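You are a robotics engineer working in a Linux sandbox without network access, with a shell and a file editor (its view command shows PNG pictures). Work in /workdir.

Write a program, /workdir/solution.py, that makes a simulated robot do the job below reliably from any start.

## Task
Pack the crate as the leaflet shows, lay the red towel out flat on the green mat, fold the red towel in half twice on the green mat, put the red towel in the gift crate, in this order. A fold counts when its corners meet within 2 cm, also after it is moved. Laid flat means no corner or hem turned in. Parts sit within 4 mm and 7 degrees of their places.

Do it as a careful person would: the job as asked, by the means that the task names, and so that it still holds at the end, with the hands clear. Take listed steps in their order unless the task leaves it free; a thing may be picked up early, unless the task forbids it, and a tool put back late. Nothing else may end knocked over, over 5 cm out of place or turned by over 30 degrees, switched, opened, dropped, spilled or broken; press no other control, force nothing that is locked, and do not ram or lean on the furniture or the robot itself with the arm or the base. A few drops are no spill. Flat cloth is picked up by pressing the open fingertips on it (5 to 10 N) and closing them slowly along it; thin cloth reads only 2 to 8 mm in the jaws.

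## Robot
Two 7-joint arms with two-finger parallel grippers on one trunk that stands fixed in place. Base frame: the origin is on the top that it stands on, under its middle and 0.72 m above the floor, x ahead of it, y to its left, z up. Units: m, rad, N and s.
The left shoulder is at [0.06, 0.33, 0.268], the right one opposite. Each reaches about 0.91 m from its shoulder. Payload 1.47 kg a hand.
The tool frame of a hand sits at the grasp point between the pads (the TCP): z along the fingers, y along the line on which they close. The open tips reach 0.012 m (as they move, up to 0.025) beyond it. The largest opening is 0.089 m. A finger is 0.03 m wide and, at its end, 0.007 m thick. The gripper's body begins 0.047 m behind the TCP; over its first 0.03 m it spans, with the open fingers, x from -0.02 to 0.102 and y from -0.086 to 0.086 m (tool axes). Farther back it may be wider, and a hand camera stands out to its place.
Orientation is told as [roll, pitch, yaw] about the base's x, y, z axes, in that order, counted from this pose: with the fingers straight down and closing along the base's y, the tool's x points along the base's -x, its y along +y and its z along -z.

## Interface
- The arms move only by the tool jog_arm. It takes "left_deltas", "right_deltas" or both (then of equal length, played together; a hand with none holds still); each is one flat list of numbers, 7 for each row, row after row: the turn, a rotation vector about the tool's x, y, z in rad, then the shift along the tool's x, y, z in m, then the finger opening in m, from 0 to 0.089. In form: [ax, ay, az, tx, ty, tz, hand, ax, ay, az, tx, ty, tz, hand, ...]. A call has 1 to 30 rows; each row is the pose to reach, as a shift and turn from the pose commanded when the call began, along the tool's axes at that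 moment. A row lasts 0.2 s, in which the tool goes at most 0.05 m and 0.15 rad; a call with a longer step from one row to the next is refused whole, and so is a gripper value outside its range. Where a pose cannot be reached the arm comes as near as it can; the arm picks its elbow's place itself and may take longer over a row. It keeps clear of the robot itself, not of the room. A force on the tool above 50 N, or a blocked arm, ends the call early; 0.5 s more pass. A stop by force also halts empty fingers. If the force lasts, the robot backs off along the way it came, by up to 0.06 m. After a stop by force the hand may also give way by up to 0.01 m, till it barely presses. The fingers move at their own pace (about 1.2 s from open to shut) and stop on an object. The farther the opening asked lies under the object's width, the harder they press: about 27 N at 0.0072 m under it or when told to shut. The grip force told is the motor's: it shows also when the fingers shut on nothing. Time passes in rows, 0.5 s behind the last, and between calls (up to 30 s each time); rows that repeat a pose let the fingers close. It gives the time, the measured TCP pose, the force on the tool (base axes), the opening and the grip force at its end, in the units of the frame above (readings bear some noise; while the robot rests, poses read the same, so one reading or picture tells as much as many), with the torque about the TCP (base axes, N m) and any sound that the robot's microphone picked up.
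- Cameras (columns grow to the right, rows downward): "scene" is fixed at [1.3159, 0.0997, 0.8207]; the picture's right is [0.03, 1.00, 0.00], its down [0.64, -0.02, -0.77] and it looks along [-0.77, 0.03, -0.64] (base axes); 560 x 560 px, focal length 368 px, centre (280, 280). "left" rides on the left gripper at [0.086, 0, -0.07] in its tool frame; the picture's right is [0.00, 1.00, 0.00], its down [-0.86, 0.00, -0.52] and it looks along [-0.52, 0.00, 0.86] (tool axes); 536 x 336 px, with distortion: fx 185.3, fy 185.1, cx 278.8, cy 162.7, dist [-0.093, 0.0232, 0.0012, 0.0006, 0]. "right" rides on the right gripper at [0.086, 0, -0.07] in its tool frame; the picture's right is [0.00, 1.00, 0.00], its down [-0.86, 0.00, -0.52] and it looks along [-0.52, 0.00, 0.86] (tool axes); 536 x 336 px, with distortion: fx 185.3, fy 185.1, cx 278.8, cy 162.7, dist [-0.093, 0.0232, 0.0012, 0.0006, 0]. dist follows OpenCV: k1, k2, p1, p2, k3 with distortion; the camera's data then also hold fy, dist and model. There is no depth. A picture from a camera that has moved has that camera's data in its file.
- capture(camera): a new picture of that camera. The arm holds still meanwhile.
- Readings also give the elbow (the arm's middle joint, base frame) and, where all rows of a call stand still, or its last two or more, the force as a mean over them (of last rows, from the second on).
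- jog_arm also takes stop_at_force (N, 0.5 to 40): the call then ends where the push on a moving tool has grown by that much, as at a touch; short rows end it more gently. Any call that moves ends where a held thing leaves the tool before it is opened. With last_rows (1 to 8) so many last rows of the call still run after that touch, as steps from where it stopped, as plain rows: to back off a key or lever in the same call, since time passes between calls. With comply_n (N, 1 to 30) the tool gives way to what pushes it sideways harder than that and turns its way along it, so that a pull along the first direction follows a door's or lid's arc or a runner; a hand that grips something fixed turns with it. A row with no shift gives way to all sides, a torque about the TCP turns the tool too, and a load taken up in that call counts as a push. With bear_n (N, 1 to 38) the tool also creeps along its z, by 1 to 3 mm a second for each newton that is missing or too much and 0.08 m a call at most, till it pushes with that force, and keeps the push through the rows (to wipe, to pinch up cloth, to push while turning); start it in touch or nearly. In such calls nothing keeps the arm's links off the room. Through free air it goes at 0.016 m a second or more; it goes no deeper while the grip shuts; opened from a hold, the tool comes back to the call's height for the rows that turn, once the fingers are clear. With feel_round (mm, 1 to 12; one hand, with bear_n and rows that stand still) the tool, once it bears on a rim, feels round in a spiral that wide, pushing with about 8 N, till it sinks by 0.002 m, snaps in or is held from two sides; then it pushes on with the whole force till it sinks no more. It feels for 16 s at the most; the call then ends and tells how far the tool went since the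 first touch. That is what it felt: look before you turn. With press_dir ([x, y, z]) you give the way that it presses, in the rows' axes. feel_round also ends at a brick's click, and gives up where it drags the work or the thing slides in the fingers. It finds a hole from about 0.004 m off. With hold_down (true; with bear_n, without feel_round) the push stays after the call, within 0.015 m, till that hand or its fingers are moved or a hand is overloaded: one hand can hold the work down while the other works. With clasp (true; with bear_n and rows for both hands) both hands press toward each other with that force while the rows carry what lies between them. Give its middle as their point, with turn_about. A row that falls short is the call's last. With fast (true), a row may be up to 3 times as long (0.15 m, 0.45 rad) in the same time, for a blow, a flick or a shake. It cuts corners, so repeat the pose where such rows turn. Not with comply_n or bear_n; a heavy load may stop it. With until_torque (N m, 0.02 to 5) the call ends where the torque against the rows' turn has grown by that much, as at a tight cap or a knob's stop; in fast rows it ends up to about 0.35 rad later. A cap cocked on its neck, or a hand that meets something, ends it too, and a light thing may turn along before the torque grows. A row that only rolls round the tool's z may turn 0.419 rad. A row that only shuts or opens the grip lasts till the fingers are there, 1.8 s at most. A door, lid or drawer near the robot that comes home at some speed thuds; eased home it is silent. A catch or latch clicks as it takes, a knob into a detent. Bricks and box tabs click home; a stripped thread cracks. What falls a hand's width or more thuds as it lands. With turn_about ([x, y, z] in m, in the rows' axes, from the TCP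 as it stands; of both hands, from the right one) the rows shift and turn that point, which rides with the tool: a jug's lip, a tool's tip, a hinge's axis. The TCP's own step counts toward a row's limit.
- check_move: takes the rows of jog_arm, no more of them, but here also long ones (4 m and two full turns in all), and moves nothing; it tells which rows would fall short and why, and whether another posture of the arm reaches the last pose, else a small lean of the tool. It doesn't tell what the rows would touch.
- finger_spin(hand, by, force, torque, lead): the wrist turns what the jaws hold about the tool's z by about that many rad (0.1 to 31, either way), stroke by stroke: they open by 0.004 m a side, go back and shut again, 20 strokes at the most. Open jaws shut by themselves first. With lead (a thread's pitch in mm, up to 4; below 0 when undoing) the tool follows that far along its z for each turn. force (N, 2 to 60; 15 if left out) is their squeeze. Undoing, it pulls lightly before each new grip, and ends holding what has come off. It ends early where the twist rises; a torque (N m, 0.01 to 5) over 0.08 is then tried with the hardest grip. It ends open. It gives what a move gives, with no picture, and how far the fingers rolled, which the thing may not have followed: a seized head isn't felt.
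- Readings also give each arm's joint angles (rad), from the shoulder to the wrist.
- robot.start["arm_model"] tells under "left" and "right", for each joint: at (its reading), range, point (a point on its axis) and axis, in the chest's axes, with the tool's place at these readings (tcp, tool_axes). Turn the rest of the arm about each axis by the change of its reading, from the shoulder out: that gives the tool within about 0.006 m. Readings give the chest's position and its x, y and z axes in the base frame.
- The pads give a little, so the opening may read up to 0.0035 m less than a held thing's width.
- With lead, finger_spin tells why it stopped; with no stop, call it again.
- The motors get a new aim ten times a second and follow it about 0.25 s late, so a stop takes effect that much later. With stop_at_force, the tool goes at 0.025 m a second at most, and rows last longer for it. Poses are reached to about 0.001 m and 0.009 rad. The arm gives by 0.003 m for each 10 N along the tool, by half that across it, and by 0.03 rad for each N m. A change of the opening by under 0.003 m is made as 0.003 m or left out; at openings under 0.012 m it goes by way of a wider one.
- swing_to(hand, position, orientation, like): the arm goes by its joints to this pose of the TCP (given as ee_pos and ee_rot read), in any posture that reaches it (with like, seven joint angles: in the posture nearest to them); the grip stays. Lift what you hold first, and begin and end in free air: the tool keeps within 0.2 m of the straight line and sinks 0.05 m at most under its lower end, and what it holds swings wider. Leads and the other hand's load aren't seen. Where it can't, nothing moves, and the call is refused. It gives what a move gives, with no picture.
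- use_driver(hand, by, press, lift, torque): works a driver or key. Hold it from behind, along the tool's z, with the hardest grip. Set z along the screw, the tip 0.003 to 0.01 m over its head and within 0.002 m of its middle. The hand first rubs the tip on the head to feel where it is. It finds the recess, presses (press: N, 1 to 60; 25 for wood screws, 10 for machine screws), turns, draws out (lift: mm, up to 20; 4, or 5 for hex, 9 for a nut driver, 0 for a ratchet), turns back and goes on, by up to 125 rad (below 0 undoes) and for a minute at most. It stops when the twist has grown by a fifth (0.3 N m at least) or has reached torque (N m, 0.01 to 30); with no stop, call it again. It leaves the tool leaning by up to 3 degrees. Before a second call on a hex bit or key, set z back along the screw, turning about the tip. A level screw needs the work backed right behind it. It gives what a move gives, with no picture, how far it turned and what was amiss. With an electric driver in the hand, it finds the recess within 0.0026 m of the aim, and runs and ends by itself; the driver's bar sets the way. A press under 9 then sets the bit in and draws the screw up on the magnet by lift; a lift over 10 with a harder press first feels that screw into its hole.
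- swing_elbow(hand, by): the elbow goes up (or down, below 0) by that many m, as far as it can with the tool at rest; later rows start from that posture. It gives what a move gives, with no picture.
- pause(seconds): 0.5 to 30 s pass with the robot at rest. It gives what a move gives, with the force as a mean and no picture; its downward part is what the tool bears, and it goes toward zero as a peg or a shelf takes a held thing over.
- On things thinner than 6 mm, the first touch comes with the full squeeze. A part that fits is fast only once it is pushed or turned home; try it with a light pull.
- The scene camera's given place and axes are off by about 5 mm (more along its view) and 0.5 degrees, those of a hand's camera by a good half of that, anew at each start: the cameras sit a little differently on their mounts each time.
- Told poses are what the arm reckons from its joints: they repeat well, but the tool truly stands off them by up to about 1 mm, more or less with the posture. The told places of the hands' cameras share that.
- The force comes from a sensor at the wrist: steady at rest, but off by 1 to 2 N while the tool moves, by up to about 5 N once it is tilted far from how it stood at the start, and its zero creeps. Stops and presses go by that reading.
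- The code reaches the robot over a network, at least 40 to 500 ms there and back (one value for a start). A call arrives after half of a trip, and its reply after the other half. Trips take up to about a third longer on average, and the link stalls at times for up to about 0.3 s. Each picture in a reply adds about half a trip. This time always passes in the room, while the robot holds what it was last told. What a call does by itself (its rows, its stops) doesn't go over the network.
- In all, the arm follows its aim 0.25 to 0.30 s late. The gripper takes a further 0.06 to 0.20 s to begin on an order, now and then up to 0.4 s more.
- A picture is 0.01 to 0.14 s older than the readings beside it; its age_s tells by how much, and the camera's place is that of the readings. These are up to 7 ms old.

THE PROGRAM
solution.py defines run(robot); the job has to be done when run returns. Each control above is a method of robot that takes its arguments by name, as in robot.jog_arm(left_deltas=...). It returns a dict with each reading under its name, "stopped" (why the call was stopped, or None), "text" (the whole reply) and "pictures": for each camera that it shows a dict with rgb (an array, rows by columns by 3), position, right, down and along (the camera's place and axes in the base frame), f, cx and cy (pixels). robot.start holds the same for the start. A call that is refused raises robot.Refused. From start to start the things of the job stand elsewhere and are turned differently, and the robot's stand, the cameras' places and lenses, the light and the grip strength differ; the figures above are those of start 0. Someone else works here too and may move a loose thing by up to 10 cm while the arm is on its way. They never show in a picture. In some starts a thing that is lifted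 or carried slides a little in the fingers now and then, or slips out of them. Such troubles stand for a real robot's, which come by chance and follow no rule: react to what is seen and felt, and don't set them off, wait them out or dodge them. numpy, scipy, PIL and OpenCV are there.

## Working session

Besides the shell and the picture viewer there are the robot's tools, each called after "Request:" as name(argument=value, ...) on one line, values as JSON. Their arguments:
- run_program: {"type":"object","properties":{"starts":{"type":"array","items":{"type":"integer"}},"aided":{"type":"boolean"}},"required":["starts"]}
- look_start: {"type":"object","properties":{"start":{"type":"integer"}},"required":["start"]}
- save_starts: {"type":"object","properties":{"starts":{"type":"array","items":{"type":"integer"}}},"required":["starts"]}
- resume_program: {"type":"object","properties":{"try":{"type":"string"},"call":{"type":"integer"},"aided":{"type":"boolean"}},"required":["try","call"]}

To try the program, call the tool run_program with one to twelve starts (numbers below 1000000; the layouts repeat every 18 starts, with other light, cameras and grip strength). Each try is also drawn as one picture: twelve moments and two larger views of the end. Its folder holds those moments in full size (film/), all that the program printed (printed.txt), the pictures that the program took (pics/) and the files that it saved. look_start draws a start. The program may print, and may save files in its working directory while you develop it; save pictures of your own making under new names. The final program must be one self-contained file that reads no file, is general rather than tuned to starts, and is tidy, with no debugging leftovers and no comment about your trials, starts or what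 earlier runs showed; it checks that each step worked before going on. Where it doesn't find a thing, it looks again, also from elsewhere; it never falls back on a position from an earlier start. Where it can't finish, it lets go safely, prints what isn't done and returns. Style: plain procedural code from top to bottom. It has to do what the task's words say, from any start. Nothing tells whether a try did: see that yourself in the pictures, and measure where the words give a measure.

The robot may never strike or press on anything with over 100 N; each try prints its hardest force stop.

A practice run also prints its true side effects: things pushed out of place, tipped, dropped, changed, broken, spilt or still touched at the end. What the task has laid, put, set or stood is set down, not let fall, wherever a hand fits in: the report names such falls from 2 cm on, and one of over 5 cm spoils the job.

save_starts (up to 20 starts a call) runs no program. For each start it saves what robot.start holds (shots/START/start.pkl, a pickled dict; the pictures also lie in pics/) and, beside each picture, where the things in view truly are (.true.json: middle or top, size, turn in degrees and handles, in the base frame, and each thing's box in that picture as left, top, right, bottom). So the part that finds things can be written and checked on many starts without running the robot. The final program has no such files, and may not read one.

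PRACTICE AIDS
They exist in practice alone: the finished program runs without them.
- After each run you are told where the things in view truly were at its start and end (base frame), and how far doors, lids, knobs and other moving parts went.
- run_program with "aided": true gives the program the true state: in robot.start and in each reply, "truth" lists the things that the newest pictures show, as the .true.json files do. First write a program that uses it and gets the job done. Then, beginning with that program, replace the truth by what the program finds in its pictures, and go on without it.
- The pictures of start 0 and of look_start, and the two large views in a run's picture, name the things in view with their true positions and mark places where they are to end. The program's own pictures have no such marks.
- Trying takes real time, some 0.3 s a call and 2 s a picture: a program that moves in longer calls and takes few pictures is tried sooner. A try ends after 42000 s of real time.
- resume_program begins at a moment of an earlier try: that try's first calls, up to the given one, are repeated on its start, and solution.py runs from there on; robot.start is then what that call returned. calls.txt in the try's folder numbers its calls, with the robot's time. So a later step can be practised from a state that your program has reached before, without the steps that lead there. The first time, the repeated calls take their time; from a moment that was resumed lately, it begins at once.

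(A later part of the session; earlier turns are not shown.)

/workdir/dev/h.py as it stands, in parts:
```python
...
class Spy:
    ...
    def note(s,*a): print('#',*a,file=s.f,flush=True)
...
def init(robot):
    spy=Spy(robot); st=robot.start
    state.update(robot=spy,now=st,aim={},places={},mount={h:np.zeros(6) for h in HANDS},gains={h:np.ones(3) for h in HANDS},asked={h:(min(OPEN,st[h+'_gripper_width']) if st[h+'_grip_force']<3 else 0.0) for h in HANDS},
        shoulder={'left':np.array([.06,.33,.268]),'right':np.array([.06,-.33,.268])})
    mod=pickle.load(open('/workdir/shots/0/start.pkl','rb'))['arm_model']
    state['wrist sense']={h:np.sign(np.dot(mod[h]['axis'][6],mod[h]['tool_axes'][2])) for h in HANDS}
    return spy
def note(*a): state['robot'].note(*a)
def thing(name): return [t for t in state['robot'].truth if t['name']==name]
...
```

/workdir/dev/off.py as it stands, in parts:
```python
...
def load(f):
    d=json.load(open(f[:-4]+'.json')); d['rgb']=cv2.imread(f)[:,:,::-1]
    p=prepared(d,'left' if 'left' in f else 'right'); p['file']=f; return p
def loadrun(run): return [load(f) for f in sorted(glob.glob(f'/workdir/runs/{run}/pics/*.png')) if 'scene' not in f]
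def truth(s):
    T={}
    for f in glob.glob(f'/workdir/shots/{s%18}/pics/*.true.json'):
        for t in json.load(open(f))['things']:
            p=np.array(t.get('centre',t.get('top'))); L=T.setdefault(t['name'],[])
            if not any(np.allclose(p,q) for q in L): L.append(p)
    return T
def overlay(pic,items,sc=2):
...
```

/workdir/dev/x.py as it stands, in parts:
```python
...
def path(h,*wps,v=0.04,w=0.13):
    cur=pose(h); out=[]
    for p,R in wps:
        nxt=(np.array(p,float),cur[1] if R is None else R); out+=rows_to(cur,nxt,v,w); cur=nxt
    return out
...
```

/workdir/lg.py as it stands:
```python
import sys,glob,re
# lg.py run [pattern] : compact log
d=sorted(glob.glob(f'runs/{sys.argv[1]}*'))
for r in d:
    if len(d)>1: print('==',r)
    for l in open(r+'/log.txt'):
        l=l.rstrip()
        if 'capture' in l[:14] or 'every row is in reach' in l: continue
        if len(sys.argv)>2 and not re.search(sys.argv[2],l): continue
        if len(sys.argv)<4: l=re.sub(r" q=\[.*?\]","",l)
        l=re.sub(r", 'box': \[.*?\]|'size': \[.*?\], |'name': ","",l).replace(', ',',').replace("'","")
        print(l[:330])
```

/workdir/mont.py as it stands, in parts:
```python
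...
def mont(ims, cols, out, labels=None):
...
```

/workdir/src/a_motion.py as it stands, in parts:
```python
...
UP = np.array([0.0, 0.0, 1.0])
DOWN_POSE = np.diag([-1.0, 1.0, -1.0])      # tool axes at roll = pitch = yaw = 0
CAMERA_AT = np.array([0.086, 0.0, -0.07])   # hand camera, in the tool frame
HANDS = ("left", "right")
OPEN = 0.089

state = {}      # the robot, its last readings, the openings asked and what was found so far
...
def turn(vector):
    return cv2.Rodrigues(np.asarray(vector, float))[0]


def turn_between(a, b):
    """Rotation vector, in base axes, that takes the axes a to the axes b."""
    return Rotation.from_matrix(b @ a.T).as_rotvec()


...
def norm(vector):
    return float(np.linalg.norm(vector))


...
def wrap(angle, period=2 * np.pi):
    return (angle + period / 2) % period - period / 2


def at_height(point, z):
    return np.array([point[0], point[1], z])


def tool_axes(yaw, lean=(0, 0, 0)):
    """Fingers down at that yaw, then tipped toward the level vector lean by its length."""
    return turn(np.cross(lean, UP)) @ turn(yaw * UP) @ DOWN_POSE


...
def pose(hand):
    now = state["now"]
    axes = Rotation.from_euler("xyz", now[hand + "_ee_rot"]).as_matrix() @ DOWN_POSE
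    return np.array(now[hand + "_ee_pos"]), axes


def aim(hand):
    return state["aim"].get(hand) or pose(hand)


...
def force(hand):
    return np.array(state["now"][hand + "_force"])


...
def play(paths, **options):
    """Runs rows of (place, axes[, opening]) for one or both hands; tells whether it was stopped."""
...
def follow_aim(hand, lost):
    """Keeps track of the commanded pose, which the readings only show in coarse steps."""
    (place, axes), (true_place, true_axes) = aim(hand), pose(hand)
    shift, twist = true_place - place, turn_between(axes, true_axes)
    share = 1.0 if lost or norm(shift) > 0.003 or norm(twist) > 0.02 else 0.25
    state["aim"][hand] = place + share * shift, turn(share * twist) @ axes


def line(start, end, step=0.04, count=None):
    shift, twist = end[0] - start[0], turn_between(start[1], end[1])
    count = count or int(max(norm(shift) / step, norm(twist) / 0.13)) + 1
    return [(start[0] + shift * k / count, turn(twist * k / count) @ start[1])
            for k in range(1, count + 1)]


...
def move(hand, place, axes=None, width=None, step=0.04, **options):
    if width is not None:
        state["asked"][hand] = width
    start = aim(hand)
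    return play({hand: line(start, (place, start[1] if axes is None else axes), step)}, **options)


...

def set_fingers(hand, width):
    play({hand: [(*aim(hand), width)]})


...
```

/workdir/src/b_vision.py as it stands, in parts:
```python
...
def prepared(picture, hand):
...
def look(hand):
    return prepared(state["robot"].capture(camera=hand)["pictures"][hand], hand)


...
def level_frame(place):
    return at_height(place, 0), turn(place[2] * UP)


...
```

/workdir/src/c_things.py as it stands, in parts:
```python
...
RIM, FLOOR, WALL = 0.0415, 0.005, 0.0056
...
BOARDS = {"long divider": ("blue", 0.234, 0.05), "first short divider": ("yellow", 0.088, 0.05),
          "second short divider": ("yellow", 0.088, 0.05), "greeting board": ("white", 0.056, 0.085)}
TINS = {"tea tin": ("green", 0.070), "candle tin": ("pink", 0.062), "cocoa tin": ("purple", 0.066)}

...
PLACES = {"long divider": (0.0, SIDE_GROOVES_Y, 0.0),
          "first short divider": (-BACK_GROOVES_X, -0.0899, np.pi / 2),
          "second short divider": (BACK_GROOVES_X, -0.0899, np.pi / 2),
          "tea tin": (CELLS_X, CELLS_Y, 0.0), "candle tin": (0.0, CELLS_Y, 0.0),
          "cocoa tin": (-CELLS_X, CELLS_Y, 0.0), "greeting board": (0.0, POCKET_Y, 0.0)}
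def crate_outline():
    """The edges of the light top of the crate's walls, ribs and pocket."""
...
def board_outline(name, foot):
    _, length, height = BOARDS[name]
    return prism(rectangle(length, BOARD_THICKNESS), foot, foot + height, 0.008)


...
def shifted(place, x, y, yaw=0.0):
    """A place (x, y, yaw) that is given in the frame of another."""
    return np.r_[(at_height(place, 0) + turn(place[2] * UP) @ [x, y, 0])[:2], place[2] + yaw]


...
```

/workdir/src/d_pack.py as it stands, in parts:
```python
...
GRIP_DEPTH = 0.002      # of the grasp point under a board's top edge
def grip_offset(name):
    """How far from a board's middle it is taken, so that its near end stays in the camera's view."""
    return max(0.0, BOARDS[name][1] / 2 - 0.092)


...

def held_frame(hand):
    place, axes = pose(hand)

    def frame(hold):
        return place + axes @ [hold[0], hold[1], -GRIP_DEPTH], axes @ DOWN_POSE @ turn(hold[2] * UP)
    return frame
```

View /workdir/viz/a.png

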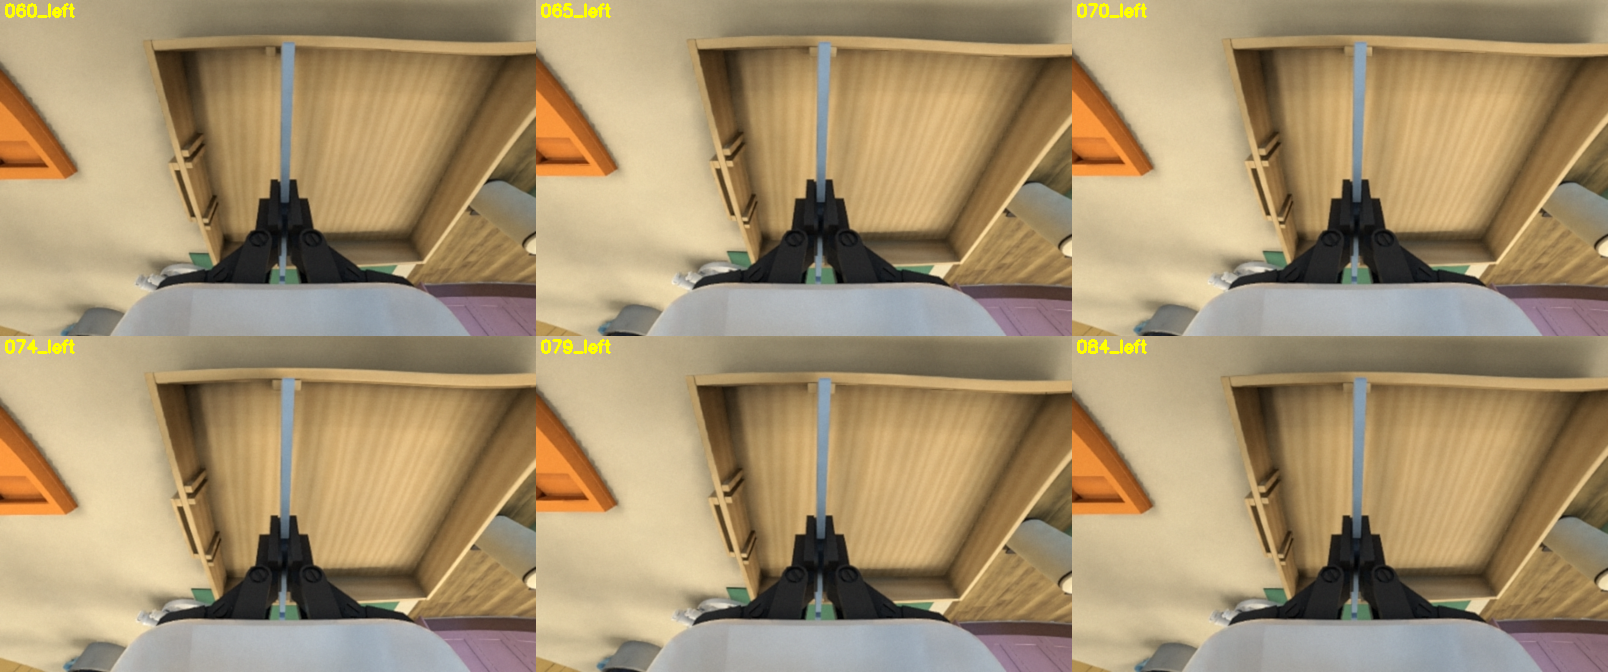

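```bash
cd /workdir && cat > dev/t3.py <<'E'
from dev.off import *
for s in sorted(os.listdir('shots'),key=int)[::3]:
    st=pickle.load(open(f'shots/{s}/start.pkl','rb')); state['now']=st
    for h in HANDS:
        p,ax=pose(h); pic=prepared(st['pictures'][h],h)
        print(s,h,(pic['told'][0]-p)@ax*1e3,(ax.T@pic['told'][1])[:,2],np.degrees(np.arcsin(-(ax.T@pic['told'][1])[0,2])).round(2),pic['focal'],pic['centre'])
E
python -m dev.t3
```

```text
0 left [ 85.9   0.1 -70.3] [-0.5163 -0.0012  0.8565] 31.08 [185.3 185.1] [278.8 162.7]
0 right [ 87.2009  -0.0512 -71.2   ] [-0.5176 -0.0013  0.8557] 31.17 [185.3 185.1] [278.8 162.7]
3 left [ 86.4   0.  -69.7] [-0.5187 -0.0003  0.855 ] 31.25 [185.3 185.1] [278.8 162.7]
3 right [ 85.6  -0.9 -71.3] [-0.518  -0.0003  0.8554] 31.2 [185.3 185.1] [278.8 162.7]
6 left [ 86.4004  -0.1272 -70.    ] [-0.5189 -0.0003  0.8549] 31.26 [185.3 185.1] [278.8 162.7]
6 right [ 86.3   0.9 -71.3] [-0.5187  0.0005  0.8549] 31.25 [185.3 185.1] [278.8 162.7]
9 left [ 86.      -0.2122 -70.0997] [-0.5164  0.0019  0.8564] 31.09 [185.3 185.1] [278.8 162.7]
9 right [ 86.    1.  -71.3] [-0.5167  0.0001  0.8563] 31.11 [185.3 185.1] [278.8 162.7]
13 left [ 86.1   0.  -70.2] [-0.5169  0.0005  0.8561] 31.12 [185.3 185.1] [278.8 162.7]
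13 right [ 87.1974   1.2338 -70.3026] [-0.5168  0.0003  0.8561] 31.12 [185.3 185.1] [278.8 162.7]
16 left [ 86.1   0.2 -70.1] [-0.5153  0.0003  0.857 ] 31.02 [185.3 185.1] [278.8 162.7]
16 right [ 86.    0.9 -71.3] [-0.5149  0.0007  0.8572] 30.99 [185.3 185.1] [278.8 162.7]
```

```bash
cd /workdir && cat > dev/t3.py <<'E'
from dev.off import *
for s in sorted(map(int,os.listdir('shots'))):
    T=truth(s); out=[]
    for n in TINS:
        for p in T.get(n,[]):
            others=[q for m in list(TINS)+['greeting board'] if m!=n for q in T.get(m,[])]
            ld=T['long divider'][0]; ax=V if s!=7 else np.array([1.,0,0]); t=np.clip((p-ld)@ax,-.117,.117)
            out.append(f"{n[:3]} ({p[0]:.2f},{p[1]:.2f}) L{norm(p[:2]-[.06,.33]):.2f} R{norm(p[:2]-[.06,-.33]):.2f} d{min(norm((p-q)[:2]) for q in others):.3f} ld{norm((p-ld-t*ax)[:2]):.3f}")
    print(s,' | '.join(out))
E
python -m dev.t3
```

```text
0 tea (0.68,0.01) L0.70 R0.71 d0.144 ld0.132 | can (0.75,0.13) L0.72 R0.83 d0.130 ld0.128 | coc (0.67,0.23) L0.62 R0.83 d0.130 ld0.097
1 tea (0.59,0.25) L0.53 R0.78 d0.100 ld0.113 | can (0.72,0.12) L0.69 R0.80 d0.187 ld0.097 | coc (0.59,-0.10) L0.68 R0.58 d0.252 ld0.142
2 tea (0.66,0.22) L0.60 R0.81 d0.087 ld0.089 | can (0.71,0.16) L0.67 R0.81 d0.087 ld0.087 | coc (0.63,-0.01) L0.67 R0.65 d0.189 ld0.110
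3 tea (0.70,0.18) L0.66 R0.82 d0.148 ld0.087 | can (0.60,0.28) L0.54 R0.81 d0.134 ld0.145 | coc (0.63,0.00) L0.66 R0.66 d0.194 ld0.103
4 tea (0.63,0.21) L0.58 R0.79 d0.092 ld0.076 | can (0.66,0.04) L0.66 R0.71 d0.171 ld0.090 | coc (0.59,0.30) L0.54 R0.82 d0.092 ld0.162
5 tea (0.59,-0.02) L0.63 R0.61 d0.174 ld0.085 | can (0.58,0.26) L0.52 R0.79 d0.109 ld0.131 | coc (0.72,0.09) L0.70 R0.78 d0.174 ld0.103
6 tea (0.66,0.20) L0.61 R0.80 d0.118 ld0.074 | can (0.73,0.09) L0.71 R0.79 d0.139 ld0.117 | coc (0.58,0.29) L0.52 R0.81 d0.118 ld0.162
7 tea (0.81,-0.33) L1.00 R0.75 d0.117 ld0.041 | can (0.64,-0.42) L0.94 R0.58 d0.172 ld0.073 | coc (0.76,-0.23) L0.89 R0.71 d0.074 ld0.119
8 tea (0.62,0.26) L0.57 R0.81 d0.133 ld0.118 | can (0.76,0.06) L0.75 R0.80 d0.226 ld0.153 | coc (0.55,-0.03) L0.61 R0.57 d0.200 ld0.067
9 tea (0.61,0.02) L0.63 R0.66 d0.157 ld0.074 | can (0.75,0.10) L0.73 R0.81 d0.157 ld0.129 | coc (0.63,0.26) L0.57 R0.82 d0.139 ld0.125
10 tea (0.70,0.02) L0.71 R0.73 d0.149 ld0.133 | can (0.70,0.17) L0.66 R0.81 d0.082 ld0.076 | coc (0.63,0.22) L0.58 R0.79 d0.082 ld0.078
12 tea (0.55,-0.04) L0.61 R0.57 d0.160 ld0.069 | can (0.69,0.02) L0.70 R0.73 d0.160 ld0.129 | coc (0.61,0.25) L0.56 R0.80 d0.117 ld0.109
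13 tea (0.66,0.06) L0.66 R0.72 d0.148 ld0.081 | can (0.69,0.20) L0.65 R0.83 d0.107 ld0.093 | coc (0.61,0.27) L0.55 R0.81 d0.107 ld0.132
14 tea (0.61,0.26) L0.55 R0.80 d0.088 ld0.123 | can (0.76,0.03) L0.76 R0.79 d0.190 ld0.174 | coc (0.66,0.19) L0.61 R0.79 d0.088 ld0.058
15 tea (0.57,0.00) L0.60 R0.61 d0.168 ld0.054 | can (0.68,0.18) L0.64 R0.80 d0.115 ld0.067 | coc (0.61,0.27) L0.55 R0.81 d0.115 ld0.128
16 tea (0.69,0.04) L0.69 R0.73 d0.148 ld0.113 | can (0.78,0.16) L0.74 R0.87 d0.153 ld0.157 | coc (0.55,-0.03) L0.61 R0.58 d0.148 ld0.067
17 tea (0.57,-0.04) L0.63 R0.59 d0.212 ld0.091 | can (0.65,0.23) L0.60 R0.81 d0.094 ld0.095 | coc (0.56,0.27) L0.51 R0.78 d0.094 ld0.143
```

```bash
cd /workdir && python - <<'E'
s=open('src/a_motion.py').read()
s=s.replace('''    shift, twist = true_place - place, turn_between(axes, true_axes)
    share = 1.0 if lost or norm(shift) > 0.003 or norm(twist) > 0.02 else 0.25
''','''    shift, twist = true_place - place, turn_between(axes, true_axes)
    lost = lost or norm(shift) > 0.01 or norm(twist) > 0.06
    share = 1.0 if lost else 0.2 if norm(force(hand)) < 1.5 else 0.0
''')
s=s.replace('''def set_fingers(''','''def descend(hand, z, touch, step=0.005):
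    """Straight down to z, or till the push has grown by touch; tells whether it met something."""
    place, axes = aim(hand)
    touched = move(hand, at_height(place, z), step=step, stop_at_force=touch)
    if touched:
        state["aim"][hand] = at_height(place, pose(hand)[0][2]), axes
    return touched


def rise(hand, z):
    move(hand, at_height(aim(hand)[0], max(z, aim(hand)[0][2])))


def set_fingers(''')
s=s.replace('''CAMERA_AT = np.array([0.086, 0.0, -0.07])   # hand camera, in the tool frame
''','''CAMERA_AT = np.array([0.086, 0.0, -0.07])   # hand camera, in the tool frame
CAMERA_AXES = np.array([[0, 1, 0], [-0.8558, 0, -0.5173], [-0.5173, 0, 0.8558]]).T
''')
open('src/a_motion.py','w').write(s)
s=open('src/d_pack.py').read()
s=s[:s.index('def held_frame')]+'''def held_frame(picture):
    """The frame of a held thing's top, from its place (x, y, yaw) in the fingers."""
    axes = picture["told"][1] @ CAMERA_AXES.T
    place = picture["told"][0] - axes @ CAMERA_AT

    def frame(hold):
        return place + axes @ [hold[0], hold[1], -GRIP_DEPTH], axes @ DOWN_POSE @ turn(hold[2] * UP)
    return frame


def grip_pose(place, hold, z):
    """The hand's pose that brings the middle of a held board over a place (x, y, yaw)."""
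    axes = tool_axes(place[2] - hold[2])
    return at_height(place, z) - axes @ [hold[0], hold[1], 0], axes


def slide_in(hand, name, place, hold):
    """Lowers a held board to the crate's floor. Where it catches, it is swept gently across the slot."""
    _, length, height = BOARDS[name]
    for attempt in range(5):
        descend(hand, FLOOR + height - GRIP_DEPTH - 0.004, 2.0, step=0.0015)
        z = pose(hand)[0][2]
        note("foot", z - height + GRIP_DEPTH)
        if z - height + GRIP_DEPTH < FLOOR + 0.01:
            return True
        rows = []
        for end in (0, -1, 1):
            for across in (0.0025 + 0.0003 * attempt) * np.array([0, 0.5, 1, 1, 0.3, -0.3, -1, -1, -0.4, 0]):
                twist = -end * across / length if name in DIVIDERS else 0.0
                rows.append(grip_pose(shifted(place, 0.0015 * end, across - abs(twist) * np.sign(across) * length / 2,
                                              twist), hold, z - 0.002))
        play({hand: rows})
        move(hand, *grip_pose(place, hold, z - 0.002))
    return False
'''
open('src/d_pack.py','w').write(s)
s=open('src/c_things.py').read()
s=s.replace('TINS = {','DIVIDERS = list(BOARDS)[:3]\nTINS = {')
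open('src/c_things.py','w').write(s)
E
cat > solution.py <<'E'
import sys; sys.path.insert(0,'/workdir')
from dev.h import *
def run(robot):
    r=init(robot); h='left'; state.update(pickle.load(open('/workdir/dev/state0.pkl','rb'))); state['asked'][h]=0.0
    name='long divider'; out=board_outline(name,-0.05); off=grip_offset(name); hold=np.array([-off,0,0])
    z=lambda foot: foot+0.05-GRIP_DEPTH
    for err in [(0,0,0),(0,1.5,0),(0,0,12),(0,0,-12),(2,0,0),(-2,0,0),(0,-1,9),(0,-2,0),(-1,1,-9),(0,0,0)]:
        pic=look(h)
        hold,s=fit([pic],out,'blue',hold,(6,3,1.5),frame=held_frame(pic)); c,s2=fit([pic],crate_outline(),'wood',state['crate'],(7,5,3,2,1.5)); state['crate']=c
        note('TRIAL',err,'hold',hold*1e3,'crate',c*1e3,round(s2,2),thing(name)[0]['foot_top_z'])
        t=shifted(c,*PLACES[name]); t[2]=rad(-45)+wrap(t[2]-rad(-45),np.pi)
        t=shifted(t,*(np.array(err)*1e-3))
        move(h,*grip_pose(t,hold,z(RIM+0.005)))
        ok=slide_in(h,name,t,hold); look(h); note(ok,thing(name)[0]['foot_top_z'])
        rise(h,z(RIM+0.012))
        if not ok: break
E
```

```text
(no output)
```

Request:
resume_program(try="019_start0", call=44, aided=true)

```text
start 0: the program ran to its end; ended at 262 s after 65 calls; force stops 0; side effects: gc long is still touched; picture: runs/022_start0/film.png
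truly, at the start (base frame, m): long divider middle [0.544, 0.057, 0.031], turned -135.0 degrees; short divider middle [0.47, 0.067, 0.031], turned -135.0 degrees; short divider middle [0.428, 0.11, 0.031], turned -135.0 degrees; greeting board middle [0.527, 0.166, 0.049], turned 135.0 degrees; tea tin middle [0.68, 0.007, 0.035], turned -120.0 degrees; candle tin middle [0.754, 0.131, 0.031], turned 161.0 degrees; cocoa tin middle [0.668, 0.228, 0.033], turned 122.0 degrees; red towel middle [0.336, 0.376, 0.029], its own corners [[0.353, 0.35, 0.004], [0.265, 0.429, 0.004], [0.355, 0.317, 0.061], [0.426, 0.28, 0.004]], 21% lying open; green mat top [0.29, 0.368, 0.003], turned 135.0 degrees; gift crate top [0.064, 0.686, 0.005], turned 135.0 degrees; gift crate leaflet middle [0.383, -0.143, 0.133], turned 133.0 degrees
truly, at the end (base frame, m): long divider middle [-0.01, 0.618, 0.077], turned -45.0 degrees; short divider middle [0.47, 0.067, 0.031], turned -135.0 degrees; short divider middle [0.428, 0.11, 0.031], turned -135.0 degrees; greeting board middle [0.527, 0.166, 0.049], turned 135.0 degrees; tea tin middle [0.68, 0.007, 0.035], turned -120.0 degrees; candle tin middle [0.754, 0.131, 0.031], turned 161.0 degrees; cocoa tin middle [0.668, 0.228, 0.033], turned 122.0 degrees; red towel middle [0.336, 0.376, 0.029], its own corners [[0.353, 0.35, 0.004], [0.265, 0.429, 0.004], [0.355, 0.317, 0.061], [0.426, 0.28, 0.004]], 21% lying open; green mat top [0.29, 0.368, 0.003], turned 135.0 degrees; gift crate top [0.059, 0.686, 0.005], turned 135.0 degrees; gift crate middle [0.027, 0.654, 0.021], turned 135.0 degrees; gift crate leaflet middle [0.383, -0.143, 0.133], turned 133.0 degrees; round stamp middle [-0.403, 0.488, 0.016], turned -45.0 degrees
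```

```bash
cd /workdir && python lg.py 022 '^#'
```

```text
# TRIAL (0,0,0) hold [-26.1056   0.4804  -2.316 ] crate [  35.7929  656.9195 5492.8614] 0.88 [0.046,0.097]
# foot 0.041999999999999996
# foot 0.0049
# True [0.005,0.055]
# TRIAL (0,1.5,0) hold [-26.1096   0.4706  -1.9203] crate [  34.8981  655.5737 5492.3429] 0.96 [0.054,0.105]
# foot 0.004999999999999996
# True [0.005,0.055]
# TRIAL (0,0,12) hold [-26.1746   0.4864  -2.1819] crate [  35.0962  655.5826 5493.323 ] 0.95 [0.054,0.104]
# foot 0.0417
# foot 0.039999999999999994
# foot 0.010099999999999996
# True [0.005,0.064]
# TRIAL (0,0,-12) hold [-26.8792   0.5559  -3.9128] crate [  33.9078  655.4357 5502.6414] 0.9 [0.049,0.107]
# foot 0.0464
# foot 0.04429999999999999
# foot 0.040900000000000006
# foot 0.03899999999999999
# foot 0.010399999999999998
# True [0.005,0.064]
# TRIAL (2,0,0) hold [-27.1158   0.5357  -1.4652] crate [  33.0307  655.4927 5489.8466] 0.9 [0.048,0.107]
# foot 0.009399999999999997
# True [0.005,0.063]
# TRIAL (-2,0,0) hold [-27.0049   0.5774  -2.7687] crate [  33.0414  654.4685 5489.1816] 0.89 [0.049,0.108]
# foot 0.0416
# foot 0.039999999999999994
# foot 0.0378
# foot 0.0364
# foot 0.0247
# False [0.012,0.079]
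```

```bash
cd /workdir && python lg.py 022 | cut -c1-150 | sed -n '13,28p;50,75p'
```

```text
11 jog_a t=121.2 (7) l n=30 p=[-0.0229,0.6346,0.053] r=[0.002,0.0,-0.785] F=[-0.1,0.3,0.4] T=[0.01,0.04,0.01] w=0.0039 g=24.4 {stop_at_force: 2.0} ["s
# foot 0.004999999999999996
# True [0.005,0.055]
13 jog_a t=123.1 (2) l n=2 p=[-0.0228,0.635,0.1018] r=[0.002,0.0,-0.785] F=[0.1,-0.1,-0.2] T=[0.03,0.02,0.0] w=0.0039 g=24.4
# TRIAL (0,0,12) hold [-26.1746   0.4864  -2.1819] crate [  35.0962  655.5826 5493.323 ] 0.95 [0.054,0.104]
15 jog_a t=124.8 (1) l n=1 p=[-0.0236,0.6336,0.0945] r=[0.0,-0.002,-0.778] F=[0.1,0.0,-0.4] T=[0.01,0.03,0.0] w=0.0039 g=24.5
16 jog_a t=126.9 (2) l n=30 p=[-0.0238,0.6343,0.0897] r=[0.0,0.0,-0.777] F=[0.0,-0.1,0.8] T=[0.03,0.04,0.01] w=0.0039 g=24.5 {stop_at_force: 2.0} ["st
# foot 0.0417
17 jog_a t=134.0 (10) l n=30 p=[-0.0226,0.6332,0.0875] r=[-0.007,-0.005,-0.775] F=[-0.5,-0.5,0.1] T=[-0.01,0.07,0.08] w=0.0039 g=24.8
18 jog_a t=135.2 (2) l n=1 p=[-0.0234,0.6341,0.0886] r=[0.002,0.002,-0.777] F=[0.1,0.0,0.1] T=[0.0,0.04,-0.01] w=0.0039 g=25.1
19 jog_a t=136.4 (1) l n=26 p=[-0.0235,0.6344,0.088] r=[0.0,0.003,-0.777] F=[0.1,-0.1,0.5] T=[0.03,0.09,0.01] w=0.0039 g=24.6 {stop_at_force: 2.0} ["s
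# foot 0.039999999999999994
20 jog_a t=143.4 (10) l n=30 p=[-0.0233,0.6327,0.0856] r=[0.0,-0.002,-0.775] F=[-0.2,-0.6,0.0] T=[-0.03,0.04,0.07] w=0.0039 g=24.7
21 jog_a t=144.7 (2) l n=1 p=[-0.0233,0.6337,0.0858] r=[0.0,-0.002,-0.775] F=[-0.4,-0.7,-0.2] T=[-0.04,0.05,0.07] w=0.0039 g=24.2
22 jog_a t=149.8 (6) l n=25 p=[-0.0233,0.6339,0.0581] r=[0.002,-0.002,-0.777] F=[0.1,0.3,-0.4] T=[0.01,0.05,0.01] w=0.0039 g=24.8 {stop_at_force: 2.0}
# foot 0.010099999999999996
# foot 0.010399999999999998
# True [0.005,0.064]
41 jog_a t=198.8 (2) l n=2 p=[-0.0249,0.6346,0.102] r=[0.002,0.0,-0.791] F=[-0.2,0.2,-0.5] T=[-0.02,-0.03,-0.01] w=0.0039 g=24.5
# TRIAL (2,0,0) hold [-27.1158   0.5357  -1.4652] crate [  33.0307  655.4927 5489.8466] 0.9 [0.048,0.107]
43 jog_a t=200.7 (2) l n=1 p=[-0.0248,0.6338,0.0946] r=[0.004,-0.002,-0.791] F=[0.3,-0.1,-0.4] T=[0.04,0.05,0.0] w=0.0039 g=24.5
44 jog_a t=207.0 (8) l n=30 p=[-0.0246,0.6335,0.0574] r=[0.002,-0.004,-0.791] F=[-0.1,0.4,0.4] T=[-0.05,-0.03,0.03] w=0.0039 g=24.6 {stop_at_force: 2.
# foot 0.009399999999999997
# True [0.005,0.063]
46 jog_a t=208.8 (2) l n=2 p=[-0.0252,0.6333,0.1024] r=[0.002,0.0,-0.791] F=[0.0,0.2,-0.2] T=[-0.01,0.01,0.0] w=0.0039 g=24.8
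# TRIAL (-2,0,0) hold [-27.0049   0.5774  -2.7687] crate [  33.0414  654.4685 5489.1816] 0.89 [0.049,0.108]
48 jog_a t=210.7 (2) l n=1 p=[-0.0281,0.6359,0.0949] r=[-0.003,0.0,-0.79] F=[0.6,0.1,0.6] T=[-0.08,-0.05,0.04] w=0.0039 g=24.3
49 jog_a t=212.8 (3) l n=30 p=[-0.0271,0.6352,0.0896] r=[-0.005,-0.002,-0.79] F=[0.4,-0.4,2.2] T=[-0.24,-0.18,-0.02] w=0.0039 g=24.7 {stop_at_force: 2
# foot 0.0416
50 jog_a t=219.8 (11) l n=30 p=[-0.0264,0.6341,0.0879] r=[0.0,0.002,-0.796] F=[-0.2,0.2,0.0] T=[0.02,0.02,0.03] w=0.0039 g=24.6
51 jog_a t=221.0 (2) l n=1 p=[-0.0274,0.6354,0.0881] r=[0.0,0.002,-0.796] F=[-0.1,0.2,-0.1] T=[0.01,0.05,0.0] w=0.0039 g=24.9
52 jog_a t=222.4 (2) l n=26 p=[-0.0274,0.6355,0.088] r=[0.0,0.002,-0.796] F=[0.1,-0.3,0.5] T=[0.04,0.05,0.01] w=0.0039 g=24.9 {stop_at_force: 2.0} ["s
# foot 0.039999999999999994
53 jog_a t=229.4 (11) l n=30 p=[-0.0266,0.6343,0.0858] r=[-0.003,0.003,-0.789] F=[-0.8,-0.9,0.4] T=[-0.01,0.08,0.05] w=0.0039 g=25.2
54 jog_a t=230.6 (2) l n=1 p=[-0.0275,0.6356,0.0858] r=[-0.002,0.003,-0.791] F=[0.1,-0.2,0.4] T=[-0.01,0.06,0.03] w=0.0039 g=24.7
55 jog_a t=232.0 (2) l n=25 p=[-0.0276,0.6356,0.0858] r=[-0.002,0.005,-0.791] F=[0.4,0.1,0.5] T=[-0.02,0.1,0.01] w=0.0039 g=24.1 {stop_at_force: 2.0} 
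# foot 0.0378
56 jog_a t=238.9 (11) l n=30 p=[-0.0264,0.6345,0.0844] r=[0.0,0.002,-0.787] F=[-0.5,-1.3,1.4] T=[0.02,0.13,0.13] w=0.0039 g=25.5
57 jog_a t=240.1 (2) l n=1 p=[-0.0276,0.6356,0.0844] r=[0.0,0.002,-0.789] F=[-0.4,-0.2,0.1] T=[0.01,0.01,0.03] w=0.0039 g=24.6
58 jog_a t=241.4 (2) l n=24 p=[-0.0277,0.6357,0.0844] r=[0.0,0.002,-0.789] F=[0.0,0.1,0.4] T=[-0.01,0.04,0.02] w=0.0039 g=24.5 {stop_at_force: 2.0} ["
# foot 0.0364
59 jog_a t=248.6 (10) l n=30 p=[-0.0269,0.6343,0.0824] r=[0.0,-0.001,-0.792] F=[-0.4,-0.2,-0.4] T=[-0.03,0.01,0.05] w=0.0039 g=24.7
```

```bash
cd /workdir && python - <<'E'
s=open('src/a_motion.py').read()
s=s.replace('''        state["aim"][hand] = at_height(place, pose(hand)[0][2]), axes
''','''        place, axes = line((place, axes), pose(hand), count=2)[0]
        state["aim"][hand] = at_height(place, pose(hand)[0][2]), axes
''')
open('src/a_motion.py','w').write(s)
s=open('src/d_pack.py').read()
s=s[:s.index('def slide_in')]+'''def slide_in(hand, name, place, hold):
    """Lowers a held board to the crate's floor. Where it catches, it is tried again a little aside."""
    _, length, height = BOARDS[name]
    seated = FLOOR + height - GRIP_DEPTH
    centre, aside, last_z, misses = place, place, 1.0, 0
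    for _ in range(30):
        descend(hand, seated - 0.004, 1.8, step=0.0015)
        z = pose(hand)[0][2]
        note("foot", round(z - seated + FLOOR, 4), (aside - place) * 1e3)
        if z < seated + 0.012:
            return True
        if z < last_z - 0.006:
            centre, last_z, misses = aside, z, 0
        misses += 1
        x, y, twist = state["chance"].normal(size=3) * min(0.0003 + 0.0001 * misses, 0.001)
        aside = shifted(centre, x, y, 1.6 * twist / length * (name in DIVIDERS))
        play({hand: [(aim(hand)[0] + 0.003 * UP, aim(hand)[1]), grip_pose(aside, hold, z + 0.003)]})
    return False
'''
open('src/d_pack.py','w').write(s)
s=open('dev/h.py').read()
s=s.replace("places={},","places={},chance=np.random.default_rng(0),")
open('dev/h.py','w').write(s)
s=open('solution.py').read()
s=s.replace("[(0,0,0),(0,1.5,0),(0,0,12),(0,0,-12),(2,0,0),(-2,0,0),(0,-1,9),(0,-2,0),(-1,1,-9),(0,0,0)]","[(0,0,0)]*6+[(0,1.2,0),(0,0,8),(0,0,-8),(1.3,0,0),(-1.3,0,0),(0,-1,0)]")
open('solution.py','w').write(s)
E
```

```text
(no output)
```

Request:
resume_program(try="019_start0", call=44, aided=true)

```text
start 0: the program ran to its end; ended at 436 s after 206 calls; force stops 0; side effects: gc long is still touched; picture: runs/023_start0/film.png
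truly, at the start (base frame, m): long divider middle [0.544, 0.057, 0.031], turned -135.0 degrees; short divider middle [0.47, 0.067, 0.031], turned -135.0 degrees; short divider middle [0.428, 0.11, 0.031], turned -135.0 degrees; greeting board middle [0.527, 0.166, 0.049], turned 135.0 degrees; tea tin middle [0.68, 0.007, 0.035], turned -120.0 degrees; candle tin middle [0.754, 0.131, 0.031], turned 161.0 degrees; cocoa tin middle [0.668, 0.228, 0.033], turned 122.0 degrees; red towel middle [0.336, 0.376, 0.029], its own corners [[0.353, 0.35, 0.004], [0.265, 0.429, 0.004], [0.355, 0.317, 0.061], [0.426, 0.28, 0.004]], 21% lying open; green mat top [0.29, 0.368, 0.003], turned 135.0 degrees; gift crate top [0.064, 0.686, 0.005], turned 135.0 degrees; gift crate leaflet middle [0.383, -0.143, 0.133], turned 133.0 degrees
truly, at the end (base frame, m): long divider middle [-0.005, 0.615, 0.08], turned -45.0 degrees; short divider middle [0.47, 0.067, 0.031], turned -135.0 degrees; short divider middle [0.428, 0.11, 0.031], turned -135.0 degrees; greeting board middle [0.527, 0.166, 0.049], turned 135.0 degrees; tea tin middle [0.68, 0.007, 0.035], turned -120.0 degrees; candle tin middle [0.754, 0.131, 0.031], turned 161.0 degrees; cocoa tin middle [0.668, 0.228, 0.033], turned 122.0 degrees; red towel middle [0.336, 0.376, 0.029], its own corners [[0.353, 0.35, 0.004], [0.265, 0.429, 0.004], [0.355, 0.317, 0.061], [0.426, 0.28, 0.004]], 21% lying open; green mat top [0.29, 0.368, 0.003], turned 135.0 degrees; gift crate top [0.063, 0.686, 0.005], turned 135.0 degrees; gift crate middle [0.031, 0.654, 0.021], turned 135.0 degrees; gift crate leaflet middle [0.383, -0.143, 0.133], turned 133.0 degrees; round stamp middle [-0.403, 0.488, 0.016], turned -45.0 degrees
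```

```bash
cd /workdir && python lg.py 023 '^#' | awk '/foot/{printf "%s ", $3; next}{print}'
```

```text
# TRIAL (0,0,0) hold [-26.1056   0.4715  -2.4631] crate [  35.7931  656.9216 5492.8643] 0.88 [0.046,0.097]
0.042 0.0417 0.0414 0.0411 0.0421 0.0421 0.0419 0.0413 0.0418 0.0416 0.0424 0.0437 0.0053 # True [0.005,0.056]
# TRIAL (0,0,0) hold [-26.1683   0.4935  -2.323 ] crate [  35.7171  656.4616 5495.7527] 0.95 [0.054,0.105]
0.0418 0.005 # True [0.005,0.055]
# TRIAL (0,0,0) hold [-26.1598   0.4952  -2.136 ] crate [  35.1372  656.4047 5494.8553] 0.92 [0.053,0.104]
0.0418 0.0421 0.0051 # True [0.005,0.056]
# TRIAL (0,0,0) hold [-26.1737   0.4809  -2.3445] crate [  35.9405  656.1485 5495.3276] 0.92 [0.054,0.105]
0.0419 0.005 # True [0.005,0.055]
# TRIAL (0,0,0) hold [-26.1682   0.4762  -2.6698] crate [  35.6935  656.171  5495.7597] 0.94 [0.054,0.104]
0.0418 0.005 # True [0.005,0.055]
# TRIAL (0,0,0) hold [-26.1398   0.4469  -2.6894] crate [  35.6405  655.7542 5496.67  ] 0.89 [0.054,0.104]
0.0423 0.0415 0.042 0.0419 0.0412 0.0419 0.0411 0.0418 0.0421 0.0416 0.005 # True [0.005,0.055]
# TRIAL (0,1.2,0) hold [-26.1663   0.5076  -2.4527] crate [  36.1742  656.3653 5494.5173] 0.9 [0.054,0.104]
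0.0051 # True [0.005,0.055]
# TRIAL (0,0,8) hold [-26.1907   0.4608  -3.1419] crate [  36.424   656.7931 5494.3224] 0.95 [0.053,0.104]
0.0417 0.0416 0.0416 0.0417 0.0419 0.0415 0.0418 0.0419 0.0418 0.0414 0.0414 0.0412 0.0413 0.0427 0.0418 0.0411 0.0409 0.0426 0.042 0.0417 0.0415 0.0421 0.0409 0.0418 0.0052 # True [0.005,0.056]
# TRIAL (0,0,-8) hold [-26.2592   0.5113  -3.3188] crate [  35.8387  656.1708 5494.0647] 0.95 [0.054,0.105]
0.0417 0.0412 0.0419 0.0417 0.0421 0.0418 0.0409 0.041 0.0418 0.0411 0.0416 0.0408 0.0423 0.0426 0.0409 0.0418 0.0421 0.042 0.0419 0.0422 0.0418 0.0415 0.0414 0.0416 0.0415 0.0414 0.0394 0.0433 0.0384 0.0393 # False [0.041,0.096]
```

```bash
cd /workdir && cat > dev/t3.py <<'E'
from dev.off import *
state.update(pickle.load(open('dev/state0.pkl','rb')))
name='long divider'; out=board_outline(name,-0.05); ims=[]
for run in('022_start0','023_start0'):
  P=loadrun(run); c=state['crate']
  for pic in P:
    hold,s=fit([pic],out,'blue',np.array([-.026,0,0]),(6,3,1.5),frame=held_frame(pic))
    c,s2=fit([pic],crate_outline(),'wood',c,(7,5,3,2,1.5))
    o,ax=held_frame(pic)(hold); t=shifted(c,*PLACES[name]); to,tax=level_frame(t)
    e=np.array([(o+ax@[x,0,-0.05]-to)@tax-[x,0,RIM] for x in(-0.117,0.117)])*1e3
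    if e[0,2]<-20: print(run,f"near y {e[0,1]:.2f} far y {e[1,1]:.2f} x {e[0,0]:.2f} z {e[0,2]:.1f} {e[1,2]:.1f}",round(s2,2))
    if run[:3]=='023' and len(ims)<2: ims.append(overlay(pic,[(crate_outline(),level_frame(c),'wood'),(out,held_frame(pic)(hold),'blue')],3)[:900])
mont(ims,1,'viz/a.png')
E
python -m dev.t3
```

```text
022_start0 near y 0.94 far y 1.27 x -0.72 z -36.4 -36.6 0.92
022_start0 near y 0.34 far y 1.15 x 0.05 z -36.4 -36.4 0.9
022_start0 near y 1.23 far y 0.54 x 1.30 z -31.3 -31.0 0.92
022_start0 near y 0.56 far y 0.58 x 1.42 z -31.1 -30.5 0.92
022_start0 near y 0.32 far y -0.14 x 1.21 z -32.1 -31.5 0.92
023_start0 near y 0.70 far y 1.57 x -0.04 z -35.9 -36.2 0.89
023_start0 near y -0.02 far y 0.19 x -0.48 z -36.8 -36.1 0.84
023_start0 near y 0.53 far y 0.98 x -0.26 z -36.5 -35.9 0.86
023_start0 near y -0.03 far y 0.37 x -0.40 z -36.3 -36.8 0.87
023_start0 near y 0.55 far y 1.09 x 0.08 z -36.3 -36.9 0.9
023_start0 near y 0.70 far y 1.38 x -0.14 z -36.4 -36.5 0.9
023_start0 near y 0.98 far y 1.40 x -0.30 z -36.3 -36.4 0.9
023_start0 near y -0.05 far y 0.21 x -0.15 z -36.5 -35.4 0.87
```

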